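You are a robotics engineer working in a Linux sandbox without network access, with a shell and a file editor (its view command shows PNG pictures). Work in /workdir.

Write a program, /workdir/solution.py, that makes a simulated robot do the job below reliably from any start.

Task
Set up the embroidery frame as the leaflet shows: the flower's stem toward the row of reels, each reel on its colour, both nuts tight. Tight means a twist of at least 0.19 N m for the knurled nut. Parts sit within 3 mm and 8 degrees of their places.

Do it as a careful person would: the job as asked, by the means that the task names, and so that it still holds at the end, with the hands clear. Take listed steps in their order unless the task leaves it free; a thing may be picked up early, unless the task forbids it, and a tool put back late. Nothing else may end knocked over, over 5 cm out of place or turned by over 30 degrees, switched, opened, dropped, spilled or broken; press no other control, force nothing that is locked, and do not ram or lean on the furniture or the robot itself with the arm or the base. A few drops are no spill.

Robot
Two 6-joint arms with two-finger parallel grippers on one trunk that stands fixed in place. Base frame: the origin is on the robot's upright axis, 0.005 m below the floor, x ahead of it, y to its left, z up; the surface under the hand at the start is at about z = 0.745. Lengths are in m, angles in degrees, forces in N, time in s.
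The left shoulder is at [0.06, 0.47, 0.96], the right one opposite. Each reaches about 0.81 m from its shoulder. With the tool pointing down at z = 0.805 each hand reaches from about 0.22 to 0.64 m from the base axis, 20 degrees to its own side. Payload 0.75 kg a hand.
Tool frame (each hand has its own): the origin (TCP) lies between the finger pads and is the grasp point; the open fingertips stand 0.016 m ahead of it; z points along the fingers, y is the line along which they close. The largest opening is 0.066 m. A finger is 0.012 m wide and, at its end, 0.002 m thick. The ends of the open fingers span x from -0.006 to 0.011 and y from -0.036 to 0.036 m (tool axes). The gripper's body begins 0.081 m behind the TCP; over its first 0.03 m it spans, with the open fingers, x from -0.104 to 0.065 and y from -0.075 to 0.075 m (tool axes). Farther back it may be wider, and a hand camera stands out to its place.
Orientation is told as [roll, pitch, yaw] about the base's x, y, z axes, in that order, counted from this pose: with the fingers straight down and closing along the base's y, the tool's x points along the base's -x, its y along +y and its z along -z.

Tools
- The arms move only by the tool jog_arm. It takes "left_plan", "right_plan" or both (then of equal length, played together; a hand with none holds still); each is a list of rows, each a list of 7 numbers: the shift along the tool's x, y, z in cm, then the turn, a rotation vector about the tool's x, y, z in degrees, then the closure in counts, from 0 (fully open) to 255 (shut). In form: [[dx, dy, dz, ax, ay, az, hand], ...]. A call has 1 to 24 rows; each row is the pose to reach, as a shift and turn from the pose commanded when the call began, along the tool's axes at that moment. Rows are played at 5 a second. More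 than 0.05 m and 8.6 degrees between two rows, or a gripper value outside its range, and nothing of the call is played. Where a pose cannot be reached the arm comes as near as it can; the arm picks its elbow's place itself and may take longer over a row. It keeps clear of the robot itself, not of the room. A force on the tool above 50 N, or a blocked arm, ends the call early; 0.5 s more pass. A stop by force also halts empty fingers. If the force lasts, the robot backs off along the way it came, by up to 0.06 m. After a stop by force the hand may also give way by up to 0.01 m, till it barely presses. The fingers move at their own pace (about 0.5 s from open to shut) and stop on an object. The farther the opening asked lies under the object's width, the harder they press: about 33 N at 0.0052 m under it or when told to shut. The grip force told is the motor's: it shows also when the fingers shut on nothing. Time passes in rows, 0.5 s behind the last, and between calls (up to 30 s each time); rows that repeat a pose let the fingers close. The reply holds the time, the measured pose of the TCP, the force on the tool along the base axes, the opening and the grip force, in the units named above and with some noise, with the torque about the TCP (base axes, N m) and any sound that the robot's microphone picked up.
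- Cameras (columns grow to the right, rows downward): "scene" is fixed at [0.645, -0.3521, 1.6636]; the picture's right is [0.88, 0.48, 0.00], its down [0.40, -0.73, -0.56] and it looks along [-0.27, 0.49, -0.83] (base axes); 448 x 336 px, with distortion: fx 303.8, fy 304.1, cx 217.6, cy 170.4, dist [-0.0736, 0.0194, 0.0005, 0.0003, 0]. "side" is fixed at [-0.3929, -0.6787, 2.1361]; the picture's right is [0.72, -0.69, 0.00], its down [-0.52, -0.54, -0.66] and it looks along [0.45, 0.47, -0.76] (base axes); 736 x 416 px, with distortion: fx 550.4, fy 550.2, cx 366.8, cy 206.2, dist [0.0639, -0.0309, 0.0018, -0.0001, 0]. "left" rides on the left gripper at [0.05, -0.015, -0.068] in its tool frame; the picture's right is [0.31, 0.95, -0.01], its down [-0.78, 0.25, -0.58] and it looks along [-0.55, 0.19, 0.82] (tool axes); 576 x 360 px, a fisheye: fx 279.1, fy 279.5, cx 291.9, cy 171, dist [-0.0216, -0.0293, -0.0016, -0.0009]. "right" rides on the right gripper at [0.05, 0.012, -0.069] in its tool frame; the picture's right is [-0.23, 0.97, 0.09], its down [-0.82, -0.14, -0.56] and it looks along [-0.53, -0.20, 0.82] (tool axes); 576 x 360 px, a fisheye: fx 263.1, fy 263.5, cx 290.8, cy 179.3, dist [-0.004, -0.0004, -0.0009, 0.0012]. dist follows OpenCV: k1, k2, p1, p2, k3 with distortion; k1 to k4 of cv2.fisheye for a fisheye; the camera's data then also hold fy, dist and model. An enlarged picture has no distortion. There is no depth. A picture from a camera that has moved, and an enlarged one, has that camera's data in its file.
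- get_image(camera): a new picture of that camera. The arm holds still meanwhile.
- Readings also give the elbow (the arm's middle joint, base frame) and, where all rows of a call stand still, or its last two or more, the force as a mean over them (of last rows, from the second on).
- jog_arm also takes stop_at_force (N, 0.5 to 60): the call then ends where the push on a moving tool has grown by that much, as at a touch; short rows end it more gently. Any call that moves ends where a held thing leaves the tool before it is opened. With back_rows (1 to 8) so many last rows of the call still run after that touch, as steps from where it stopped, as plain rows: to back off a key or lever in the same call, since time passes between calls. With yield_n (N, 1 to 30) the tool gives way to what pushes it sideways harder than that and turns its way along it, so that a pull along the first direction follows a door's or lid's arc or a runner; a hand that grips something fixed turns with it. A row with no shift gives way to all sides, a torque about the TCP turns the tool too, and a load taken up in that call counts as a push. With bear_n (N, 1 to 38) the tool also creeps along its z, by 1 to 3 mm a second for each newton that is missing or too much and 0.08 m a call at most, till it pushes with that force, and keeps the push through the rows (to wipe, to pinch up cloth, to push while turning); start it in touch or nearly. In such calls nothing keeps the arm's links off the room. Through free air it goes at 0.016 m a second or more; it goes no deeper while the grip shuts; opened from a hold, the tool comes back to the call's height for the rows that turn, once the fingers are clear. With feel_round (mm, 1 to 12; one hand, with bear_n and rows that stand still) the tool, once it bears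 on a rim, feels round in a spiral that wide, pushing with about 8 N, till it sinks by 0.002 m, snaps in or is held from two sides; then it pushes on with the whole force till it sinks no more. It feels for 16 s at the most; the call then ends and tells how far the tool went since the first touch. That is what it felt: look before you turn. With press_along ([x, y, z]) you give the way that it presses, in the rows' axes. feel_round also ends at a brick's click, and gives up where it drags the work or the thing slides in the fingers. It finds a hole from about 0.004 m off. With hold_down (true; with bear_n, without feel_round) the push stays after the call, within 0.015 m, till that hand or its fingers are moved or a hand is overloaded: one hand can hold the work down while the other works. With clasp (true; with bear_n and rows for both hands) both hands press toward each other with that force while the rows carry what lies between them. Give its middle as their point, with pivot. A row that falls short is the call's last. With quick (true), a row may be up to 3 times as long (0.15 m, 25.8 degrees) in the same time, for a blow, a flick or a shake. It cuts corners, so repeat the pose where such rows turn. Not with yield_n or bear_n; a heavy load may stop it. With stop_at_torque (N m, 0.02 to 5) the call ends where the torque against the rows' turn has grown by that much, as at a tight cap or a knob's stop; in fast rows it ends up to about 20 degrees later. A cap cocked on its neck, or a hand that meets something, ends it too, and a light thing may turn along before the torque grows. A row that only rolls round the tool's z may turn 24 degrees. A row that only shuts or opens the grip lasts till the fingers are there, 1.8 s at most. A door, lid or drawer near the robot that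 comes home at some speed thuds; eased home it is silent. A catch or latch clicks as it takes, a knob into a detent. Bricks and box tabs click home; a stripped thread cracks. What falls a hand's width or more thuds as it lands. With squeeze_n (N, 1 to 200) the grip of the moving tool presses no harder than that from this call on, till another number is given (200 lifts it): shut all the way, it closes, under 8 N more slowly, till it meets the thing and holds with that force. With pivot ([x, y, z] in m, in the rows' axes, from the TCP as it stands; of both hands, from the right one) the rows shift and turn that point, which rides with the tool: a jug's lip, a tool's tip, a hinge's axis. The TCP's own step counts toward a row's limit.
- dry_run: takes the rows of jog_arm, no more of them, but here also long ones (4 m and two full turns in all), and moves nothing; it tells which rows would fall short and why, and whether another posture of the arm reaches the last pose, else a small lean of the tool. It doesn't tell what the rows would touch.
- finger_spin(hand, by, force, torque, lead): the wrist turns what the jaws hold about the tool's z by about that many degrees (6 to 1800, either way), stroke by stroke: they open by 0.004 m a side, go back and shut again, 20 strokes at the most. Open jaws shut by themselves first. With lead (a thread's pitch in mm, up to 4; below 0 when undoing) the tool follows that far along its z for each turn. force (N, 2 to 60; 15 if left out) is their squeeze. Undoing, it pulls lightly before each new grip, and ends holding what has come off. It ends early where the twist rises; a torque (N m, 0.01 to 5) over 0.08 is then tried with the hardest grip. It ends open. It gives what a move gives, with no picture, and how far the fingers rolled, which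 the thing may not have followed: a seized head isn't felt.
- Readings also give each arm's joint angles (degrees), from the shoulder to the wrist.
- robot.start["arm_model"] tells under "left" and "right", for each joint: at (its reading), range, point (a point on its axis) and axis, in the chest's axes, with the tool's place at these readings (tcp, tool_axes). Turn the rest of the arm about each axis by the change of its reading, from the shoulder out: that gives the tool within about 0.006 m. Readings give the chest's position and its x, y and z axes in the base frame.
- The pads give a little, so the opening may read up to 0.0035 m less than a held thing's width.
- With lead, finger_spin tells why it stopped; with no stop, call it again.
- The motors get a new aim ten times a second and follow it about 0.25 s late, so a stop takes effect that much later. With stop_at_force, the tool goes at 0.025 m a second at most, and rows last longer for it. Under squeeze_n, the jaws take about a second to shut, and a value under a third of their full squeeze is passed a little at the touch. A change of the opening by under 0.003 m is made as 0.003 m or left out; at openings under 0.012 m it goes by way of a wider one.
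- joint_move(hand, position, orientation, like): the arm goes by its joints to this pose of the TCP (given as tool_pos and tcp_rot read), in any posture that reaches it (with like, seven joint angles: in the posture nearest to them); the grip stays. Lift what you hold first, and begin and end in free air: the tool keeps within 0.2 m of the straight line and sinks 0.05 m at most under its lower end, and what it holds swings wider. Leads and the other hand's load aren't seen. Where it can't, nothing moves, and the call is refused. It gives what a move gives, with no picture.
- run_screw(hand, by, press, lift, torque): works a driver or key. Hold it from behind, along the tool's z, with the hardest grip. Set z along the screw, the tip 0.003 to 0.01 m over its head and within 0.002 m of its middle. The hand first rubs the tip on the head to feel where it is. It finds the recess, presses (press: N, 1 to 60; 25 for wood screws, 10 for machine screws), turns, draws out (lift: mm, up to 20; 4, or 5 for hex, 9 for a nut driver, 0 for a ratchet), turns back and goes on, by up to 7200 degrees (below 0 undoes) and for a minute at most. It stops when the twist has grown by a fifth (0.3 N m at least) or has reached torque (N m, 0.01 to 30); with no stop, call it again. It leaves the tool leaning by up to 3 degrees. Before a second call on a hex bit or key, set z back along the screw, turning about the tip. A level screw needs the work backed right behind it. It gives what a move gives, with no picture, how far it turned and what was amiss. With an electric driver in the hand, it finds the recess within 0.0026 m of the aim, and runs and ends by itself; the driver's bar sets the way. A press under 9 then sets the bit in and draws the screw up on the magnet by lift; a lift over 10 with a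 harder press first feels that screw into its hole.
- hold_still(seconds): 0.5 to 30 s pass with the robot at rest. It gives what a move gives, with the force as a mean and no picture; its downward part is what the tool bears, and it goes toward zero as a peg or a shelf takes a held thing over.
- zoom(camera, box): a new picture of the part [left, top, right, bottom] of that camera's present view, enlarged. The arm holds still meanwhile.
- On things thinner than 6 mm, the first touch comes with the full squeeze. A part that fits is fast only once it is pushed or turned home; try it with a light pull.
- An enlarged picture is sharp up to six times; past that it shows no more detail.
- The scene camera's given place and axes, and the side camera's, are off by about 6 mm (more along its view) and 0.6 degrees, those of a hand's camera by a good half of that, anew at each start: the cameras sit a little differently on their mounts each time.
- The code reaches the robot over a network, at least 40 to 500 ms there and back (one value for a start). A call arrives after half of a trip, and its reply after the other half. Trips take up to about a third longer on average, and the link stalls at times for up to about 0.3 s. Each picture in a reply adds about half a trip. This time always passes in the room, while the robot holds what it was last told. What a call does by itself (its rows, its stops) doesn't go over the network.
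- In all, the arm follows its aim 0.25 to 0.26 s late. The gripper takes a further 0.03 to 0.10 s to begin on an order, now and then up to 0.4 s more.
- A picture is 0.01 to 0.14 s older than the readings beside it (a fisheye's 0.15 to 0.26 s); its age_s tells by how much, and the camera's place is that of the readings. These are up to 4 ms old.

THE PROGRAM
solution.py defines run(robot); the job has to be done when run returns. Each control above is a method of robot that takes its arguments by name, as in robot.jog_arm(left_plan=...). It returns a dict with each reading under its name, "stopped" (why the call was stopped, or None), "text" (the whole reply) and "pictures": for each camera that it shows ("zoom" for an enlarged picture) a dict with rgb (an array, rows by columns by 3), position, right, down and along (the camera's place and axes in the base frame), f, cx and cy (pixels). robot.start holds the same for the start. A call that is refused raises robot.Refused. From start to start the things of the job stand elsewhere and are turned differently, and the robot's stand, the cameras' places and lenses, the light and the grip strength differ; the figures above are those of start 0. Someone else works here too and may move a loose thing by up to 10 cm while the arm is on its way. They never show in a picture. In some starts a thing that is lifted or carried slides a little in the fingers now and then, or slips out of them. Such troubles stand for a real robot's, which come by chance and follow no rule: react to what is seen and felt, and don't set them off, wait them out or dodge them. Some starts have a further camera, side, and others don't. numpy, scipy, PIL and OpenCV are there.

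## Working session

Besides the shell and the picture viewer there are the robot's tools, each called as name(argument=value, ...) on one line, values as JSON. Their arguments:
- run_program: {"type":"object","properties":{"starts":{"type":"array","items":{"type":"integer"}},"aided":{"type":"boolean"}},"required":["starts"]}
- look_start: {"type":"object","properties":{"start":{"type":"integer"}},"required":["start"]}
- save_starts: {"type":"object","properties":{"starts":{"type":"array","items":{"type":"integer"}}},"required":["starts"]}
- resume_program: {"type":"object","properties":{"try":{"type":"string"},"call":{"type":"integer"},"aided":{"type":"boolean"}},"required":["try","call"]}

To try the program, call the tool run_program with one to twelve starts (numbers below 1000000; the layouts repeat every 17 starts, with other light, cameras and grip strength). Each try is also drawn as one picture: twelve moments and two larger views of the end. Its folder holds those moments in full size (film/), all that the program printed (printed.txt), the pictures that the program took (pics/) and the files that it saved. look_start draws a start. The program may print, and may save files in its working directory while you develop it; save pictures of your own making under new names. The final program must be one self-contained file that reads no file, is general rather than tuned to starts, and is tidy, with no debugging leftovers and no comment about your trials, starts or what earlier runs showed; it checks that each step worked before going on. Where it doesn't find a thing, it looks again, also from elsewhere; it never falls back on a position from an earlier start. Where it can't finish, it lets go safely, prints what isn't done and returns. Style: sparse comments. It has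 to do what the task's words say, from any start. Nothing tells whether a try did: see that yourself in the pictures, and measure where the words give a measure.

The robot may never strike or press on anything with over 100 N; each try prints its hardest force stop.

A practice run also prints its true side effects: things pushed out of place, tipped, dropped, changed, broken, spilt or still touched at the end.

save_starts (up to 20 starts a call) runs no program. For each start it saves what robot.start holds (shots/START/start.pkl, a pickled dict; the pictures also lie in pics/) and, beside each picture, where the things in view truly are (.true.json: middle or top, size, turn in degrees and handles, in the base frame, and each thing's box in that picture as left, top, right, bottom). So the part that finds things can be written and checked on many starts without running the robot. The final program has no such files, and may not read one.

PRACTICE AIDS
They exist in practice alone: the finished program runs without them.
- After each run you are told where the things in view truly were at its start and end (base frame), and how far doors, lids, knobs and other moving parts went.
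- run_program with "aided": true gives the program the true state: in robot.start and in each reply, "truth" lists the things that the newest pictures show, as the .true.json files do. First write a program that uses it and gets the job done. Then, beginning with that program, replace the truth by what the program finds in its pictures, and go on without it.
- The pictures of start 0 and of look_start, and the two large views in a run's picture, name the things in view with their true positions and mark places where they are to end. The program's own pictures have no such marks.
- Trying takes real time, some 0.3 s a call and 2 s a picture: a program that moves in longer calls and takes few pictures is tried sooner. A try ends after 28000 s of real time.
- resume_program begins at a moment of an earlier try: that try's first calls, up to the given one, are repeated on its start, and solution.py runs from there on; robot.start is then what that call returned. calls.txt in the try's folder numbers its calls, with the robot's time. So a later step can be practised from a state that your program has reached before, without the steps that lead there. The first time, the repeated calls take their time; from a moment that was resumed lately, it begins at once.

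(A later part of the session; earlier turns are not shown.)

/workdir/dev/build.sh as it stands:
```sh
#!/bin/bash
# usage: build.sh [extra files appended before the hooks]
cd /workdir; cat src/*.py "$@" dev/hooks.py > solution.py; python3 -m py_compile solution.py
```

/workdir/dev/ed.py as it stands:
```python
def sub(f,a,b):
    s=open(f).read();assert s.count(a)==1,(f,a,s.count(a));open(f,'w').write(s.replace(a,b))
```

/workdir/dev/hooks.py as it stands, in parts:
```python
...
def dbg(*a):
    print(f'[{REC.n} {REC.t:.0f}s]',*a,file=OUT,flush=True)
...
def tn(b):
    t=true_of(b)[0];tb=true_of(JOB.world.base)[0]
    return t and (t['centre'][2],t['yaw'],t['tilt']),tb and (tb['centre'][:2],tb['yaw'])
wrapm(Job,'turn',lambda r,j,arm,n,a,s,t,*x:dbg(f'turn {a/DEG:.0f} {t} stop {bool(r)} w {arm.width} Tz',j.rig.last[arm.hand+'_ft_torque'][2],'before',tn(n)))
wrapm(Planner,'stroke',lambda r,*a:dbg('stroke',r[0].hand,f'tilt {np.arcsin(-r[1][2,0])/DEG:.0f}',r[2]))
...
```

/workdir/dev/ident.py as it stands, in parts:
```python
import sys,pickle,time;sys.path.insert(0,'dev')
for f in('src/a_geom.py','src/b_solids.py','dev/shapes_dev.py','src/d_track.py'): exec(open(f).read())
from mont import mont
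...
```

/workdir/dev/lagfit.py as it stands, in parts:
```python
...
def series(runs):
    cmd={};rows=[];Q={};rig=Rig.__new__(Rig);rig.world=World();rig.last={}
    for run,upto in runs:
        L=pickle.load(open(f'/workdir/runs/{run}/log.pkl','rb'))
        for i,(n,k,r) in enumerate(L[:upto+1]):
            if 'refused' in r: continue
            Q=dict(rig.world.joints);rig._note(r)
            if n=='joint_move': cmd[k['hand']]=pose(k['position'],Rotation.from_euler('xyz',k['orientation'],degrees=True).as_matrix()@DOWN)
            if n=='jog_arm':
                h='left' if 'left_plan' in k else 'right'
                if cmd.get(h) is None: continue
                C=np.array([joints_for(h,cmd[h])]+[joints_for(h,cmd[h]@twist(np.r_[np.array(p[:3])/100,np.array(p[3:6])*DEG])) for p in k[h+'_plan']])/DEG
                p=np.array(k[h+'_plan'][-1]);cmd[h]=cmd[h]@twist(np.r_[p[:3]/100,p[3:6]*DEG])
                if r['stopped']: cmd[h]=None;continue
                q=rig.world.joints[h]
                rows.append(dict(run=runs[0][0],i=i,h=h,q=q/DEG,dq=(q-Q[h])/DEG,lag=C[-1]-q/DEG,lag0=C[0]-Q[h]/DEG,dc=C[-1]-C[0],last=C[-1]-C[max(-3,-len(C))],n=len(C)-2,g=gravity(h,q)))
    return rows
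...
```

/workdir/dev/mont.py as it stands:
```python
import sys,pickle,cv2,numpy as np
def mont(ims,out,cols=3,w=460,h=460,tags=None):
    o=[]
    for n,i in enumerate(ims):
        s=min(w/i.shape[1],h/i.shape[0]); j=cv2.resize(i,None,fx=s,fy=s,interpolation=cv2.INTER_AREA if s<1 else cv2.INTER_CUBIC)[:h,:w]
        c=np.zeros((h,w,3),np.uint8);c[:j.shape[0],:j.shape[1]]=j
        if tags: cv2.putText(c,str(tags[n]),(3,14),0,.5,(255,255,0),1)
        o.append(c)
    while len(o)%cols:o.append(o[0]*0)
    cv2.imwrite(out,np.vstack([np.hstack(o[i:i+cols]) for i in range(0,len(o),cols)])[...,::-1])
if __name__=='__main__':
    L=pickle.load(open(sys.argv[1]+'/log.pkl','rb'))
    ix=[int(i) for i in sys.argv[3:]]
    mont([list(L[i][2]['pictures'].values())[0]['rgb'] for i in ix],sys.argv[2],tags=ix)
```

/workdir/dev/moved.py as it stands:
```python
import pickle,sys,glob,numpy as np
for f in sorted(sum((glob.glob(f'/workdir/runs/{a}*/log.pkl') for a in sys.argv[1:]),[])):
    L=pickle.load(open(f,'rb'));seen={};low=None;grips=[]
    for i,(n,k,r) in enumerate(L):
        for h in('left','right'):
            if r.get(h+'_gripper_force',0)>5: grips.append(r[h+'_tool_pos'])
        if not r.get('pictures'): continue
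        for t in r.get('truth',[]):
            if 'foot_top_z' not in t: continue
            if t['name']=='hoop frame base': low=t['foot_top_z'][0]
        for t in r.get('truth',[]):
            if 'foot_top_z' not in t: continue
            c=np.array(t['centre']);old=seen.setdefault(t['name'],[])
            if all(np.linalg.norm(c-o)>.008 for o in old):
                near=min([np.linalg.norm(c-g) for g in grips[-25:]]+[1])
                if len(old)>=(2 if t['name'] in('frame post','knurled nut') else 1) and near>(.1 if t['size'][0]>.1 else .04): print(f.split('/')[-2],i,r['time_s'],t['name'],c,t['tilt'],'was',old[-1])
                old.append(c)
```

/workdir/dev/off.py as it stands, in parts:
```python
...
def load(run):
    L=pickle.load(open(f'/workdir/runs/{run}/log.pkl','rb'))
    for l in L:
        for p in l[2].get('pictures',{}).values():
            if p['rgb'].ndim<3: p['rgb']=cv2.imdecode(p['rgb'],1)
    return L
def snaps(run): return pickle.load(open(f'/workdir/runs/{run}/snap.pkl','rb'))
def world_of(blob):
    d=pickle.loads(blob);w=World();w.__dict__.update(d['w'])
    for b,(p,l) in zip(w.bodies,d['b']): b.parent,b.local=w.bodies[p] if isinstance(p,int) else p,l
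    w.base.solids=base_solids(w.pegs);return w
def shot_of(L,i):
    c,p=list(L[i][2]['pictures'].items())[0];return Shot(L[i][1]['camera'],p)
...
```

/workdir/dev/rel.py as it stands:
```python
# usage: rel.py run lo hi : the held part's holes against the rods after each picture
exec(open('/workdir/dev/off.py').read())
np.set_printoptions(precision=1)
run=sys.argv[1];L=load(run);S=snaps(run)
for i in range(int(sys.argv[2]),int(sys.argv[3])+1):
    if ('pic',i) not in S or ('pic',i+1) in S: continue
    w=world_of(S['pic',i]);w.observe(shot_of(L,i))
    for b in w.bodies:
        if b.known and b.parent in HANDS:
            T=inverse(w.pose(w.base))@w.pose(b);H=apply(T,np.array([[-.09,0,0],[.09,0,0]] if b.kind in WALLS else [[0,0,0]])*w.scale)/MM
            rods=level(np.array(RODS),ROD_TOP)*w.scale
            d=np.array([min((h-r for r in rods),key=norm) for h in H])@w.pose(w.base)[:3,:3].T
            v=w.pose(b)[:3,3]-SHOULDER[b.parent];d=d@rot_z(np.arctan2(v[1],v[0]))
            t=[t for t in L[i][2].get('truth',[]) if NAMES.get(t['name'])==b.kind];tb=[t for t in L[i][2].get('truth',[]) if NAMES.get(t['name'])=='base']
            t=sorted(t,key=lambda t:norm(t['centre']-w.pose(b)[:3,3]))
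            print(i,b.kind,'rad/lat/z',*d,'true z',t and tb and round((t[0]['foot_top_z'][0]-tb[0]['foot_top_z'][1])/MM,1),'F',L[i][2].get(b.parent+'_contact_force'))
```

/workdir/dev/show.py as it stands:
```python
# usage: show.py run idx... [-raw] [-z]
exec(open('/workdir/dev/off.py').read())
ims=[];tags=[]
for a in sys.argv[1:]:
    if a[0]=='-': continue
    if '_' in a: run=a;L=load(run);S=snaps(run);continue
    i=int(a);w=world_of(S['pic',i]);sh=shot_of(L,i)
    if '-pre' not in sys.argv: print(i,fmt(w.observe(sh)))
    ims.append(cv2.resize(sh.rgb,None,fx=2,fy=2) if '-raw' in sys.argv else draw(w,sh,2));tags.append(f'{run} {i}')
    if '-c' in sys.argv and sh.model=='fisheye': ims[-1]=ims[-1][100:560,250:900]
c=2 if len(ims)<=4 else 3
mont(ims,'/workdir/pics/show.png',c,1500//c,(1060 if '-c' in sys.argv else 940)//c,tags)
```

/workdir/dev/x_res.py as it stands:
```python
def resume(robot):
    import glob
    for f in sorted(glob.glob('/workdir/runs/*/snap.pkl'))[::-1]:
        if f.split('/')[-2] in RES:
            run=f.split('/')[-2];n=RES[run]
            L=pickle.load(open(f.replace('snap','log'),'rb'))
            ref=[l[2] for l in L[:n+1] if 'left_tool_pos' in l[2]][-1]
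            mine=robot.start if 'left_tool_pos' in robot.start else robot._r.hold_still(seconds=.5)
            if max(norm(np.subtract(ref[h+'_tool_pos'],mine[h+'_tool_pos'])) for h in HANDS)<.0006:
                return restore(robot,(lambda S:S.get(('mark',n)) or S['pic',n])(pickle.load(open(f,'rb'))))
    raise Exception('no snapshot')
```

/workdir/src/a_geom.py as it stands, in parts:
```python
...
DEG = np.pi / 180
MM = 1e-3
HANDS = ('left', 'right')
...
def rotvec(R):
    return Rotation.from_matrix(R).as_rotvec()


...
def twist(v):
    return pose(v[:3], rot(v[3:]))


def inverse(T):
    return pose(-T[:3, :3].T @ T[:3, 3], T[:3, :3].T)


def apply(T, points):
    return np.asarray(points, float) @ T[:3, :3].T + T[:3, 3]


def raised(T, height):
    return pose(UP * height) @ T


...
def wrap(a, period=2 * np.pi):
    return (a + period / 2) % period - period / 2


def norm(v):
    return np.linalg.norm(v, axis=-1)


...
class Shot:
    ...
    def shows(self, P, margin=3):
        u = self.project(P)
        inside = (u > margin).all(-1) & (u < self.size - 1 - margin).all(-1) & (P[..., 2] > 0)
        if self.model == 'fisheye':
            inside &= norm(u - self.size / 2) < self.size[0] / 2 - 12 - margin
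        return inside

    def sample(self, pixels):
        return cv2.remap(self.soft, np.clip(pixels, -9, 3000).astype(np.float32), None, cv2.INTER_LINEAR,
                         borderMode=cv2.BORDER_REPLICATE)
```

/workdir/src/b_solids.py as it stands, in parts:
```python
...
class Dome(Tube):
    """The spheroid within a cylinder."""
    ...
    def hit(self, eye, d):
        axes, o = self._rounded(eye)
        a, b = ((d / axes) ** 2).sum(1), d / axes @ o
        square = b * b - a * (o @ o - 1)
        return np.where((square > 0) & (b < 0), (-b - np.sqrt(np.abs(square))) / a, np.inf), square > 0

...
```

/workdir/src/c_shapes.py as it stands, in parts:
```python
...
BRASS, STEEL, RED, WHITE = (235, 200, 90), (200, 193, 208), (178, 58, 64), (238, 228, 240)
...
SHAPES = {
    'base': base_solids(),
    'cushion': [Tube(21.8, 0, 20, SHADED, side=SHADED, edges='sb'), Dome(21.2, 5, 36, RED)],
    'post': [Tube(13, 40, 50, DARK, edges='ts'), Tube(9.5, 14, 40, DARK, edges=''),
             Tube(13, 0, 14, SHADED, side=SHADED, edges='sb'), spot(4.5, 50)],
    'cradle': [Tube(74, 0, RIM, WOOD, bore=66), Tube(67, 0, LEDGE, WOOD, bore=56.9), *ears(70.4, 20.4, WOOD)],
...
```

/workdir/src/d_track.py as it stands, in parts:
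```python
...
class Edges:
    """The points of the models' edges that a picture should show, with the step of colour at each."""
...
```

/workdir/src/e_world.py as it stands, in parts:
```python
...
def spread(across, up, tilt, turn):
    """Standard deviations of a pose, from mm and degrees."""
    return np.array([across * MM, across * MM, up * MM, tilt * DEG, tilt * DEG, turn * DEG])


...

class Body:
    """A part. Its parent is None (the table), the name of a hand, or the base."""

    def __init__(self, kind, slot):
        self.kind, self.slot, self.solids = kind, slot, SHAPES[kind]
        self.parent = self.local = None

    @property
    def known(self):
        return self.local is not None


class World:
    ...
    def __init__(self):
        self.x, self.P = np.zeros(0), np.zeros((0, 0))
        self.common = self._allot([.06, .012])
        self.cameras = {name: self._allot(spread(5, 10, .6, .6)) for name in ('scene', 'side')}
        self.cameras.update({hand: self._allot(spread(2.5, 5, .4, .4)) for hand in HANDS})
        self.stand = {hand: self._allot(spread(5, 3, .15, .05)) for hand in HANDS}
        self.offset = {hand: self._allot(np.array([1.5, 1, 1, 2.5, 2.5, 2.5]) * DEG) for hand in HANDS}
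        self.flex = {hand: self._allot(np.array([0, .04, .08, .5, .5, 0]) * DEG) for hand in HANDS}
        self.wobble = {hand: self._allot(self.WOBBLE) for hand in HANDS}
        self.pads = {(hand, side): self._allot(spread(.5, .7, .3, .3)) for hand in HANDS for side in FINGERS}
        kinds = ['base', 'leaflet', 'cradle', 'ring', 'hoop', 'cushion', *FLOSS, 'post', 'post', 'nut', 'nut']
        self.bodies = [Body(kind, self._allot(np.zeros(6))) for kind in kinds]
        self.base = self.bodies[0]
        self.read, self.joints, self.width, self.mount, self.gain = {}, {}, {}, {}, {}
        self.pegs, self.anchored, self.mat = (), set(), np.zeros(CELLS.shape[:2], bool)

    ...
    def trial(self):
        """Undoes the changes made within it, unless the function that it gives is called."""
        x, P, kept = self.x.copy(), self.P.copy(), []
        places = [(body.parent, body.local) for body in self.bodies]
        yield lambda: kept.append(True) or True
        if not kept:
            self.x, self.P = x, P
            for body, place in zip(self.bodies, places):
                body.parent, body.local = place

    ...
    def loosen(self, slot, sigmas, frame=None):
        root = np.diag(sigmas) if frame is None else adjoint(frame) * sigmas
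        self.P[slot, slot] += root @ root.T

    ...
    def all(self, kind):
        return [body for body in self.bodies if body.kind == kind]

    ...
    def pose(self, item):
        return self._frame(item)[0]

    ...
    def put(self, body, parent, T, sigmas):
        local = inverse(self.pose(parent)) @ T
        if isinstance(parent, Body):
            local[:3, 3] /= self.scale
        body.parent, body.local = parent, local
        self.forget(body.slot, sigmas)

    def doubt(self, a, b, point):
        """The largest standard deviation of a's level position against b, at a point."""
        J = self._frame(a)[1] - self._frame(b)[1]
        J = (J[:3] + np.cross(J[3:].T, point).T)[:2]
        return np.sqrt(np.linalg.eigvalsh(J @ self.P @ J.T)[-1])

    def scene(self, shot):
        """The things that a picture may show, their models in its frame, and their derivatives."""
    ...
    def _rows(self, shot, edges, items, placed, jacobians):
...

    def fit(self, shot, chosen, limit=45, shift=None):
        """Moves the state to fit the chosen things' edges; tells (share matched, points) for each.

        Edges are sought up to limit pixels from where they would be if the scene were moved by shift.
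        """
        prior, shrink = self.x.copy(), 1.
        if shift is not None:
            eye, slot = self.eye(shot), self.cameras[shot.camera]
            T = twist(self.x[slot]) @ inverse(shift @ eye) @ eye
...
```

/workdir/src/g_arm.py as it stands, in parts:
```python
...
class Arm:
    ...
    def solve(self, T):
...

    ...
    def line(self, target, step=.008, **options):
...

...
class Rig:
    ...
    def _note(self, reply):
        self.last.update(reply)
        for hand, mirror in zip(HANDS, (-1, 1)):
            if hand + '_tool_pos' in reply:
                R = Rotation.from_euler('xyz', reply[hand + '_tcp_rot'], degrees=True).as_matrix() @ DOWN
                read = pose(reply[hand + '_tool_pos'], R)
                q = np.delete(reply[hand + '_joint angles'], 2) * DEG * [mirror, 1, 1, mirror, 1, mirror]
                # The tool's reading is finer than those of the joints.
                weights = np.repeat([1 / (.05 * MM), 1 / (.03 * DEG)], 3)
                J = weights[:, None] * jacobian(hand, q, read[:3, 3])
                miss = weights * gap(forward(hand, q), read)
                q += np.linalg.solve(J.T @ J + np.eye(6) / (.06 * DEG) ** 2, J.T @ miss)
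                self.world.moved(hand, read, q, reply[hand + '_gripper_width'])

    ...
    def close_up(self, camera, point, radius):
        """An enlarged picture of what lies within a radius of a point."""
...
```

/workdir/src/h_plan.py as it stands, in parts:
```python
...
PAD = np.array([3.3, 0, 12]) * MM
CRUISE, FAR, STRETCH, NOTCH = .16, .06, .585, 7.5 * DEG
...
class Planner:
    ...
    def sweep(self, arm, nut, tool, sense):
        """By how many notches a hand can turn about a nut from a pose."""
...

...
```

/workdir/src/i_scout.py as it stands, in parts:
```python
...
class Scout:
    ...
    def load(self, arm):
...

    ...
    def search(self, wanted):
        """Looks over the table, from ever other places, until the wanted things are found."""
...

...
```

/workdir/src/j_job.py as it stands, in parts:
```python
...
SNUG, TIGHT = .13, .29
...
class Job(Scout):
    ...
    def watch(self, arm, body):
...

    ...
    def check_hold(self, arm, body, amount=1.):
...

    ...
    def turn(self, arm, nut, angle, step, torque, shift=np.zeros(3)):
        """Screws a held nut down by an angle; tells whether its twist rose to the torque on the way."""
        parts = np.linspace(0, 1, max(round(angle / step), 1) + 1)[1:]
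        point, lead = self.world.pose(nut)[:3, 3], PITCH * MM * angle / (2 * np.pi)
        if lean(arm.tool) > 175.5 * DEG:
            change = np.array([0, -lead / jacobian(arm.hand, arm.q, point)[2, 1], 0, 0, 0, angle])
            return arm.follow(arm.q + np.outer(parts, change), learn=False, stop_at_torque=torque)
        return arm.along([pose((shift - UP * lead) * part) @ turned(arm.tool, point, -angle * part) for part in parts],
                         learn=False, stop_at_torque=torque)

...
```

View /workdir/pics/show.png

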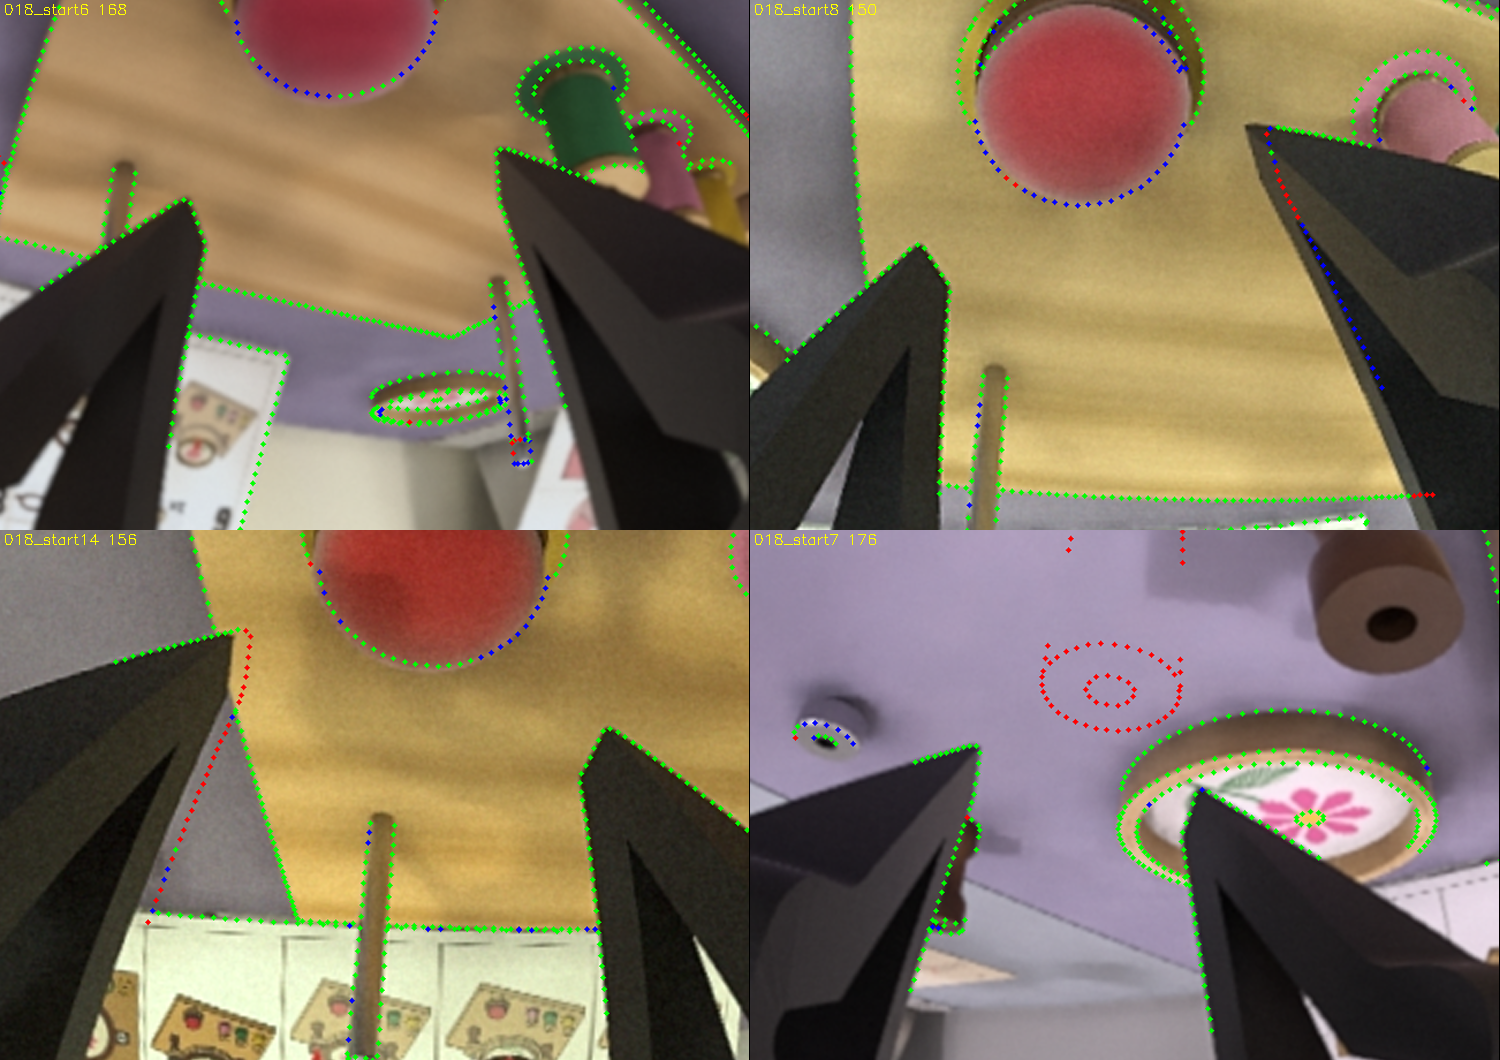

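```bash
cd /workdir && export OMP_NUM_THREADS=1 OPENBLAS_NUM_THREADS=1 && sed -i "s/r\['time_s'\],//" dev/moved.py && python3 dev/moved.py 016 018; grep -E "see right " runs/018_start8/dbg.txt | grep -o "^\[[0-9]*\|righ:[0-9./]*" | tr '\n' ' '; cat > dev/x_1.py <<'E'
RES={'018_start15':339}
def run(robot):
    job=resume(robot);w=job.world;arm=job.arms['right'];nut=job.load(arm)
    job.watch(arm,nut)
    n=job.planner.sweep(arm,nut,arm.tool,-1);dbg('sweep',n)
    job.turn(arm,nut,n*NOTCH,NOTCH,SNUG)
    job.check_hold(arm,nut,.4);dbg(tn(nut))
    arm.line(raised(arm.tool,.005),learn=False)
    job.check_hold(arm,nut,.4);dbg(tn(nut))
    job.rig.close_up('scene',w.pose(nut)[:3,3],.04)
E
dev/build.sh dev/x_res.py dev/x_1.py
```

```text
016_start0 33 yellow floss reel [0.332 0.132 0.763] 0 was [0.332 0.045 0.763]
018_start4 66 green floss reel [ 0.485 -0.156  0.761] 0 was [ 0.491 -0.126  0.761]
018_start6 64 pink floss reel [ 0.423 -0.204  0.752] 0 was [ 0.487 -0.147  0.752]
018_start7 87 frame post [ 0.388 -0.102  0.759] 0 was [ 0.372 -0.151  0.759]
018_start7 682 frame post [0.514 0.122 0.782] 0 was [ 0.485 -0.053  0.782]
018_start7 682 green floss reel [0.41  0.148 0.776] 0 was [0.419 0.151 0.776]
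[20 righ:0.75/45 [22 righ:0.59/43 [24 righ:0.69/46 [26 righ:0.76/44 [30 righ:0.19/37 [35 righ:0.35/28 [39 righ:0.21/28 [43 righ:0.18/30 [77 righ:0.19/32 [84 righ:0.10/18 [88 righ:0.12/15 [90 righ:0.15/12 [97 righ:0.15/15 [101 righ:0.09/34 [106 righ:0.13/34 [112 righ:0.13/15 [115 righ:0.12/15 [117 righ:0.14/12 [123 righ:0.26/6 [127 righ:0.19/33 [132 righ:0.40/25 [138 righ:0.26/21 [142 righ:0.30/19 [144 righ:0.33/18 [146 righ:0.37/16 [150 righ:0.49/25 [154 righ:0.74/43 [156 righ:0.65/37 [158 righ:0.74/43 
```

resume_program(try="018_start15", call=339, aided=true)

```text
start 15: the program ran to its end; ended at 632 s after 6 calls; force stops 0; side effects: hf nut0 is still touched; picture: runs/019_start15/film.png
truly, at the start (base frame, m): hoop frame base middle [0.415, 0.02, 0.79], turned 104.0 degrees; frame post middle [0.379, -0.378, 0.757], turned 65.0 degrees; frame post middle [0.322, -0.167, 0.757], turned -49.0 degrees; hoop cradle middle [0.266, 0.283, 0.742], turned -77.0 degrees; hooped flower embroidery middle [0.562, -0.221, 0.74], turned -37.0 degrees; clamp ring middle [0.513, 0.276, 0.736], turned 17.0 degrees; yellow floss reel middle [0.449, -0.377, 0.751], turned 85.0 degrees; pink floss reel middle [0.363, -0.246, 0.751], turned -118.0 degrees; green floss reel middle [0.421, -0.322, 0.751], turned -36.0 degrees; pincushion middle [0.542, 0.162, 0.75], turned 21.0 degrees; knurled nut middle [0.383, -0.16, 0.739], turned -107.0 degrees; knurled nut middle [0.528, -0.344, 0.739], turned -34.0 degrees
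truly, at the end (base frame, m): hoop frame base middle [0.414, 0.019, 0.791], turned 104.0 degrees; frame post middle [0.36, 0.101, 0.782], turned -176.0 degrees; frame post middle [0.405, -0.078, 0.783], turned -65.0 degrees; hoop cradle middle [0.382, 0.011, 0.818], turned -76.0 degrees; hooped flower embroidery middle [0.382, 0.011, 0.82], turned 103.0 degrees; clamp ring middle [0.383, 0.011, 0.834], turned -76.0 degrees; yellow floss reel middle [0.515, -0.061, 0.776], turned 159.0 degrees; pink floss reel middle [0.504, -0.016, 0.776], turned -144.0 degrees; green floss reel middle [0.492, 0.029, 0.776], turned 79.0 degrees; pincushion middle [0.468, 0.112, 0.775], turned 36.0 degrees; knurled nut middle [0.405, -0.078, 0.856], turned 14.0 degrees; knurled nut middle [0.528, -0.344, 0.739], turned -34.0 degrees; embroidery frame leaflet middle [0.717, -0.017, 0.864], turned -78.0 degrees; chalk box middle [0.293, 0.751, 0.76], turned -68.0 degrees; mailer leaflet middle [0.562, 0.735, 0.864], turned -78.0 degrees
calls 6, real 29 s, cpu 1 s
```

```bash
cd /workdir && export OMP_NUM_THREADS=1 OPENBLAS_NUM_THREADS=1 && cut -c1-200 runs/019_start15/dbg.txt; python3 dev/rel.py 019_start15 0 6;  python3 dev/show.py -c 018_start8 20 39 106 019_start15 1 3 6
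```

```text
[1 0s]   see right  base:0.90/65 crad:0.27/106 ring:0.71/200 hoop:0.50/40 pink:0.84/19 yell:0.39/8 post:0.64/17 nut:0.66/69 righ:0.79/42 | nut err [-0.1 -0.2  0.8] tilt 0.1/0 doubt 0.62
[1 0s] sweep 19
[2 629s]     moved right 19 miss [ 0.7  0.7 -0.2  0.1 -0.3  0. ] F [-11.9, -16.0, -0.6]
[2 629s] turn 142 0.13 stop False w 0.0255 Tz 0.11 before ((0.855, 157.0, 0), ([0.415, 0.02], 104.0))
[3 629s]   see right  base:0.88/51 crad:0.13/18 ring:0.55/140 hoop:0.71/44 yell:0.78/32 post:0.00/1 nut:0.57/69 righ:0.90/46 | nut err [0.8 0.8 0.3] tilt 0.4/0 doubt 0.64
[3 629s] ((0.855, 15.0, 0), ([0.415, 0.02], 104.0))
[4 631s]     moved right 1 miss [-0.3  0.1 -4.3 -0.1  0.  -0.1] F [-2.0, -1.5, -13.6]
[5 631s]   see right  base:0.88/51 crad:0.32/18 ring:0.34/139 hoop:0.57/44 yell:0.74/32 post:0.00/1 nut:0.59/69 righ:0.91/45 | nut err [-0.5  0.   0.9] tilt 0.5/0 doubt 0.65
[5 631s] ((0.856, 14.0, 0), ([0.414, 0.019], 104.0))
[6 631s] === MARK end
1 nut rad/lat/z [-0.5  0.4 -1.1] true z -1.0 F None
3 nut rad/lat/z [ 1.   0.4 -1.5] true z -2.0 F None
6 nut rad/lat/z [ 0.4  0.6 -1.4] true z -2.0 F None
20 base:0.72/361 cradle:0.66/73 ring:0.84/130 hoop:0.83/140 pink:0.74/26 yellow:0.85/24 nut:0.87/2 right:0.75/44
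39 base:0.62/255 cradle:0.79/144 yellow:0.79/101 right:0.21/28
106 base:0.69/56 hoop:0.83/166 cushion:0.88/17 pink:0.83/84 post:0.82/59 nut:0.55/30 right:0.13/34
1 base:0.90/65 cradle:0.27/106 ring:0.71/200 hoop:0.50/40 pink:0.84/19 yellow:0.39/8 post:0.64/17 nut:0.66/69 right:0.79/42
3 base:0.88/51 cradle:0.13/18 ring:0.55/140 hoop:0.71/44 yellow:0.78/32 post:0.00/1 nut:0.57/69 right:0.90/46
6 base:0.62/209 cradle:0.39/54 ring:0.69/110 pink:0.78/36 yellow:0.71/42 post:0.66/15 nut:0.46/23
```

View /workdir/pics/show.png

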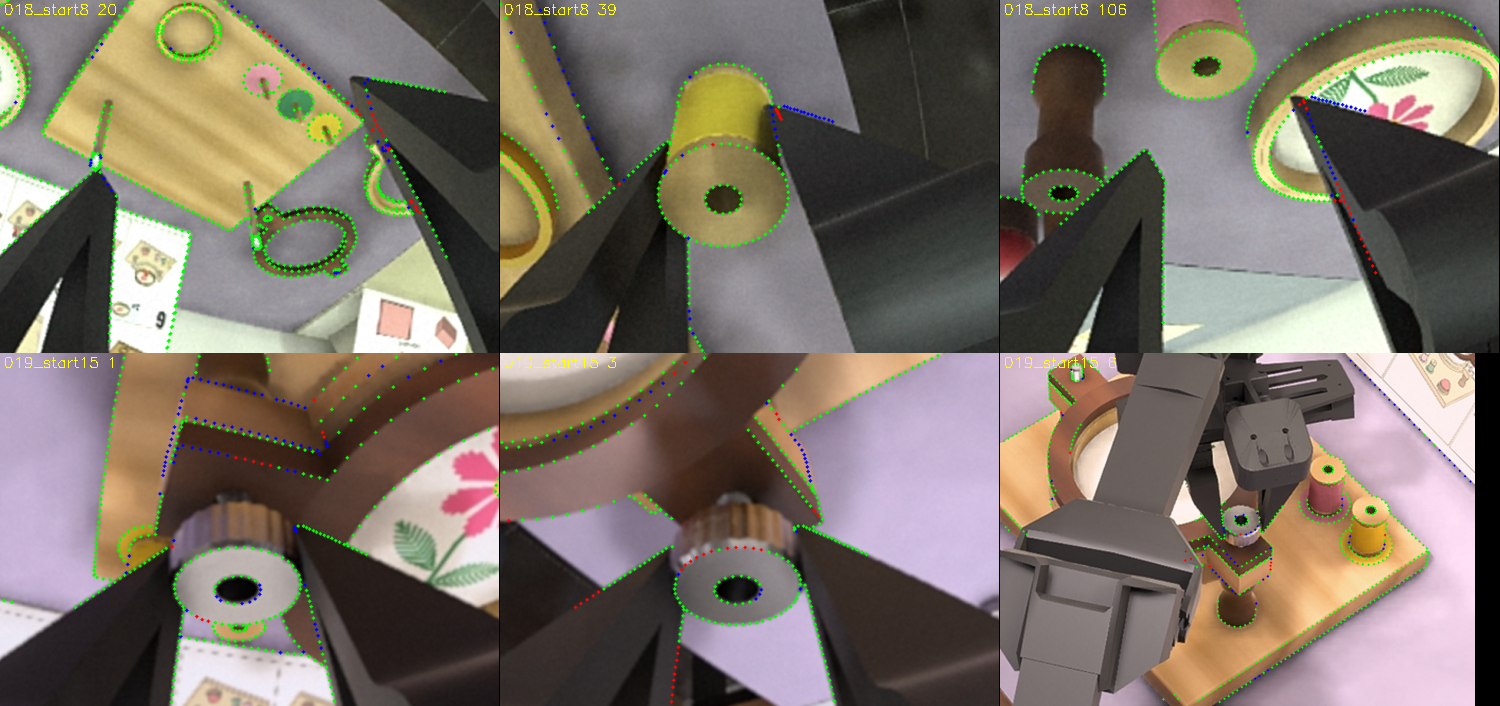

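```bash
cd /workdir && export OMP_NUM_THREADS=1 OPENBLAS_NUM_THREADS=1 && cat > dev/tq.py <<'E'
exec(open('/workdir/dev/off.py').read())
for run in sys.argv[1:]:
    L=pickle.load(open(f'/workdir/runs/{run}/log.pkl','rb'));last={};print(run)
    def tr(i,step,p):
        while 0<=i<len(L):
            T=L[i][2].get('truth',[]) if L[i][2].get('pictures') else []
            n=[t for t in T if t['name']=='knurled nut' and norm(np.subtract(t['centre'],p))<.05];b=[t for t in T if t['name']=='hoop frame base']
            if n and b: return np.array([n[0]['yaw']-b[0]['yaw'],b[0]['yaw']])
            i+=step
        return np.zeros(2)
    for i,(n,k,r) in enumerate(L):
        if 'stop_at_torque' in k and (r.get('stopped') or k['stop_at_torque']>.27):
            h='left' if 'left_plan' in k else 'right';p=r[h+'_tool_pos']
            R=lambda r:Rotation.from_euler('xyz',r[h+'_tcp_rot'],degrees=True)
            print(i,k['stop_at_torque'],'stop' if r['stopped'] else '----','turned %.1f'%((R(r)*R(last).inv()).as_rotvec(degrees=True)[2]),'Tz',last[h+'_ft_torque'][2],'->',r[h+'_ft_torque'][2],'F',r[h+'_contact_force'],'nut,base turn',wrap(tr(i,1,p)-tr(i,-1,p),360),(r['stopped'] or '')[:70] if '-v' in sys.argv[0] else '')
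        last.update(r)
E
python3 dev/tq.py 018_start5 018_start7 018_start11; grep -m3 STOPPED runs/018_start7/dbg.txt; python3 - <<'E'
exec(open('/workdir/dev/off.py').read())
L=pickle.load(open(f'/workdir/runs/018_start7/log.pkl','rb'));print(L[510][2]['stopped'])
for f in sorted(glob.glob('/workdir/runs/01[68]*/snap.pkl')):
    S=pickle.load(open(f,'rb'));prev={}
    for key in sorted(k for k in S if k[0]=='pic'):
        d=pickle.loads(S[key]);w=world_of(S[key])
        for j,b in enumerate(w.bodies):
            if b.known and b.parent in HANDS:
                T=twist(w.x[b.slot]);pad=apply(inverse(b.local),PAD);v=np.r_[(apply(T,pad)-pad)/MM,w.x[b.slot][3:]/DEG]
                dv=v-prev.get(j,0);prev[j]=v
                if norm(dv[:3])>2.2 or norm(dv[3:5])>3.5: print(f.split('/')[-2],key[1],b.kind,dv)
            else: prev.pop(j,None)
E
```

```text
018_start5
537 0.13 stop turned -15.4 Tz -0.14 -> -0.45 F [-10.9, 17.7, -4.1] nut,base turn [-15.   0.] 
546 0.29 stop turned -1.5 Tz -0.11 -> -0.42 F [-14.0, 22.2, -6.0] nut,base turn [0. 0.] 
603 0.13 stop turned -66.4 Tz -0.06 -> -0.11 F [6.1, -9.1, 5.6] nut,base turn [-67.   0.] 
610 0.29 ---- turned -20.9 Tz 0.01 -> 0.04 F [-7.6, 10.8, 0.1] nut,base turn [-19.   0.] 
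656 0.13 stop turned -31.1 Tz -0.05 -> -0.33 F [5.0, -6.9, 7.4] nut,base turn [-31.   0.] 
662 0.29 stop turned -3.2 Tz -0.07 -> -0.11 F [0.1, 0.0, 0.9] nut,base turn [-2.  0.] 
018_start7
501 0.13 stop turned -134.8 Tz 0.04 -> -0.25 F [-7.3, 4.1, 0.4] nut,base turn [-138.    1.] 
510 0.29 stop turned -12.8 Tz -0.02 -> -0.06 F [-10.1, 7.1, -0.8] nut,base turn [ 0. -1.] 
663 0.13 stop turned -25.8 Tz -0.19 -> -0.41 F [-16.2, -12.1, -1.3] nut,base turn [-20.   0.] 
673 0.29 ---- turned -19.4 Tz 0.27 -> 0.54 F [17.0, 9.9, -0.5] nut,base turn [-15.   0.] 
678 0.13 stop turned -2.8 Tz 0.0 -> -0.55 F [-17.6, -14.2, -5.0] nut,base turn [3. 2.] 
686 0.29 stop turned -9.2 Tz 0.12 -> -0.21 F [-18.8, -12.1, 0.0] nut,base turn [-1.  0.] 
018_start11
422 0.13 stop turned -12.0 Tz 0.08 -> -0.22 F [-18.6, -17.2, -4.7] nut,base turn [-10.  -1.] 
430 0.29 ---- turned -18.9 Tz -0.08 -> 0.37 F [19.5, 18.6, -4.5] nut,base turn [-1.  0.] 
447 0.13 stop turned -15.0 Tz 0.07 -> -0.14 F [-16.8, -16.1, -5.6] nut,base turn [0. 0.] 
455 0.29 stop turned -12.8 Tz -0.11 -> -0.13 F [-14.2, -12.8, -0.4] nut,base turn [-1.  0.] 
545 0.13 stop turned -38.4 Tz 0.04 -> -0.33 F [6.5, 6.4, 6.1] nut,base turn [-39.   0.] 
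553 0.29 stop turned -13.4 Tz 0.01 -> 0.04 F [-1.8, -0.4, 1.0] nut,base turn [-2.  0.] 
[501 906s] STOPPED jog_arm stopped in row 19 (left hand): the torque grew by the amount asked
[510 923s] STOPPED jog_arm stopped in row 10 (left hand): the torque grew by the amount asked
[663 1236s] STOPPED jog_arm stopped in row 5 (right hand): the torque grew by the amount asked
stopped in row 10 (left hand): the torque grew by the amount asked; the commanded pose is now the measured one
016_start12 187 cushion [-0.23  0.03  2.4   0.32  0.84 -0.  ]
018_start14 145 cushion [ 1.01 -0.    2.52 -0.87  0.64 -0.06]
018_start15 96 green [-0.21 -2.72  0.3   0.01 -0.29 -0.07]
018_start5 363 ring [ 0.21  0.11 -2.51 -0.39 -0.98  0.05]
018_start7 314 cradle [-0.35  0.29  0.73 -6.85  0.03 -0.04]
018_start7 319 cradle [ 0.09 -0.07  0.1   3.05 -2.53  0.04]
```

```bash
cd /workdir && cp -r src /tmp/src_bak1 && python3 - <<'E'
exec(open('dev/ed.py').read())
f='src/e_world.py'
s=open(f).read();i=s.index("    def fit(self, shot")
s=s[:i]+'''    def shifted(self, shot, shift):
        """The state in which a camera sees the scene as if that were moved by shift."""
        x, eye, slot = self.x.copy(), self.eye(shot), self.cameras[shot.camera]
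        T = twist(x[slot]) @ inverse(shift @ eye) @ eye
        x[slot] = np.r_[T[:3, 3], rotvec(T[:3, :3])]
        return x

    def fit(self, shot, chosen, limit=45, start=None):
        """Moves the state to fit the chosen things' edges; tells (share matched, points) for each.

        Edges are sought up to limit pixels from where they are in the starting state.
        """
        prior, shrink = self.x, 1.
        self.x = prior if start is None else start
        while True:
            items, placed, jacobians = self.scene(shot)
            edges = Edges(shot, placed, [i for i, item in enumerate(items) if item in chosen])
            if len(edges.owner) < 6:
                self.x = prior
                return {}
            H = self._rows(shot, edges, items, placed, jacobians)
            grain = np.hypot(.7, .15 * MM * shot.focal[0] / edges.range)
            slack = np.minimum(3 * np.sqrt(np.maximum((H @ self.P * H).sum(1), 0)), limit) * shrink
            offsets, strength = edges.search(shot, 3.5 * grain + slack)
            offsets = offsets + (H @ (self.x - prior))[:, None]
            crowd = 1 + np.bincount(edges.owner)[edges.owner] / 40
            rows = np.arange(len(H))
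            for part in (.5, .35, .25, .15, .1):
                sigma = np.maximum(grain, part * slack)
                miss = (offsets - (H @ (self.x - prior))[:, None]) / sigma[:, None]
                weights = strength / (1 + miss ** 2) ** 2
                best = weights.argmax(1)
                match = weights[rows, best]
                weighted = H.T * (match / sigma ** 2 / crowd)
                A = np.eye(len(prior)) + self.P @ (weighted @ H)
                self.x = prior + np.linalg.solve(A, self.P @ (weighted @ offsets[rows, best]))
            if shrink < 1 and (slack < 4 * grain).all():
                break
            shrink *= .5
        self.P = np.linalg.solve(A, self.P)
        self.P = (self.P + self.P.T) / 2
        match = match / np.clip(strength[rows, best], .5, 1)
        owner = np.where((match > .3) | (shot.sample(edges.pixels[None]).mean(-1)[0] > 48), edges.owner, -1)
        scores = {}
        for i in set(owner) - {-1}:
            k = owner == i
            share = match[k].mean()
            if isinstance(items[i], Body):
                # The few edges that tell how a round thing is turned have to match as well.
                telling = np.abs(H[k, items[i].slot.stop - 1]) * edges.range[k] / shot.focal[0] > .006
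                share = min(share, match[k][telling].mean() + .15) if telling.sum() > 11 else share
            scores[items[i]] = share, k.sum()
        return scores

    def settle(self, shot, chosen, tries, enough=1., limit=45):
        """The best of several fits, begun as far apart as the state is in doubt."""
        x, P, results = self.x, self.P, []
        root = np.linalg.cholesky(P + np.eye(len(x)) * 1e-12)
        for k in range(tries):
            self.x, self.P = x, P
            start = x + root @ self.random.normal(size=len(x))
            scores = self.fit(shot, chosen, min(limit, 14), start) if k else self.fit(shot, chosen, limit)
            shares, counts = np.reshape(list(scores.values()), (-1, 2)).T
            results.append(((shares - .25) @ counts, -k, scores, self.x, self.P))
            if shares @ counts >= enough * counts.sum():
                break
        _, _, scores, self.x, self.P = max(results)
        return scores

    def observe(self, shot):
        """Takes in a picture, leaving out the things that it does not show where they should be."""
        chosen = [body for body in self.bodies if body.known and body.kind != 'leaflet']
        chosen += [shot.camera] if shot.camera in HANDS else []
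        x, P = self.x, self.P
        scores = self.settle(shot, chosen, 5, .58)
        good = matched(scores)
        if len(good) < len(scores):
            start, self.x, self.P = self.x, x, P
            if good:
                scores.update(self.fit(shot, good, 5, start))
        return scores


'''
s=s.replace('''class Body:''','''def matched(scores):
    return [item for item, (share, count) in scores.items() if share > .38 and count >= 8]


class Body:''')
s=s.replace("        self.parent = self.local = None\n","        self.parent, self.local, self.missed = None, None, False\n")
s=s.replace("        self.x, self.P = np.zeros(0), np.zeros((0, 0))\n","        self.x, self.P, self.random = np.zeros(0), np.zeros((0, 0)), np.random.default_rng(0)\n")
s=s.replace("        body.parent, body.local = parent, local\n","        body.parent, body.local, body.missed = parent, local, False\n")
s=s.replace("[(body.parent, body.local) for body in self.bodies]","[(body.parent, body.local, body.missed) for body in self.bodies]").replace("body.parent, body.local = place","body.parent, body.local, body.missed = place")
open(f,'w').write(s)
sub('src/b_solids.py',"np.inf), square > 0","np.inf), square > .17 * a")
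E
cat > dev/cush.py <<'E'
exec(open('/workdir/dev/off.py').read())
D=[]
for s in (5,6,8,13,14,15,16,4):
    run=f'018_start{s}';L=load(run);S=snaps(run);n=0
    for key in sorted(k for k in S if k[0]=='pic' and 20<k[1]<260):
        w=world_of(S[key]);b,=w.all('cushion')
        if not b.known: continue
        sh=shot_of(L,key[1]);P=apply(inverse(w.eye(sh)),w.pose(b)[:3,3])
        if sh.shows(P) and sh.focal[0]/norm(P)>1100 and sh.camera in w.anchored: D.append((run,key[1],S[key],sh))
D=D[::2];print(len(D))
for side in [RED,(180,95,100),(185,120,120),(165,110,110),(200,140,140)]:
  for r in (21.2,21.7):
    SHAPES['cushion'][1]=Dome(r,5,36+r-21.2,RED,side=side);res={}
    for run,i,blob,sh in D:
        w=world_of(blob);b,=w.all('cushion');w.loosen(b.slot,spread(1,1,0,0));sc=w.fit(sh,[b],8).get(b,(0,0))
        if sc[1]>15: res.setdefault('held' if b.parent in HANDS else 'base' if b.parent else 'table',[]).append(sc[0])
    print(side,r,{k:(len(v),np.quantile(v,[0,.1,.5]).round(2).tolist()) for k,v in res.items()})
E
export OMP_NUM_THREADS=1 OPENBLAS_NUM_THREADS=1; time python3 dev/cush.py
```

```text
62
(178, 58, 64) 21.2 {'table': (17, [0.55, 0.62, 0.74]), 'held': (20, [0.22, 0.47, 0.6]), 'base': (11, [0.27, 0.43, 0.58])}
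(178, 58, 64) 21.7 {'table': (17, [0.37, 0.45, 0.63]), 'held': (20, [0.27, 0.4, 0.59]), 'base': (11, [0.27, 0.33, 0.58])}
(180, 95, 100) 21.2 {'table': (17, [0.61, 0.64, 0.72]), 'held': (20, [0.21, 0.51, 0.63]), 'base': (11, [0.38, 0.49, 0.64])}
(180, 95, 100) 21.7 {'table': (17, [0.48, 0.54, 0.64]), 'held': (20, [0.26, 0.49, 0.63]), 'base': (11, [0.35, 0.4, 0.55])}
(185, 120, 120) 21.2 {'table': (17, [0.57, 0.6, 0.7]), 'held': (20, [0.21, 0.54, 0.65]), 'base': (11, [0.49, 0.52, 0.69])}
(185, 120, 120) 21.7 {'table': (17, [0.49, 0.55, 0.62]), 'held': (20, [0.24, 0.52, 0.63]), 'base': (11, [0.4, 0.51, 0.61])}
(165, 110, 110) 21.2 {'table': (17, [0.58, 0.64, 0.71]), 'held': (20, [0.21, 0.53, 0.65]), 'base': (11, [0.44, 0.49, 0.68])}
(165, 110, 110) 21.7 {'table': (17, [0.49, 0.55, 0.65]), 'held': (20, [0.25, 0.51, 0.63]), 'base': (11, [0.42, 0.47, 0.6])}
(200, 140, 140) 21.2 {'table': (17, [0.59, 0.6, 0.68]), 'held': (20, [0.22, 0.55, 0.66]), 'base': (11, [0.54, 0.59, 0.72])}
(200, 140, 140) 21.7 {'table': (17, [0.48, 0.51, 0.61]), 'held': (20, [0.26, 0.51, 0.64]), 'base': (11, [0.48, 0.51, 0.63])}
real	0m15.613s
user	0m15.104s
sys	0m0.417s
```

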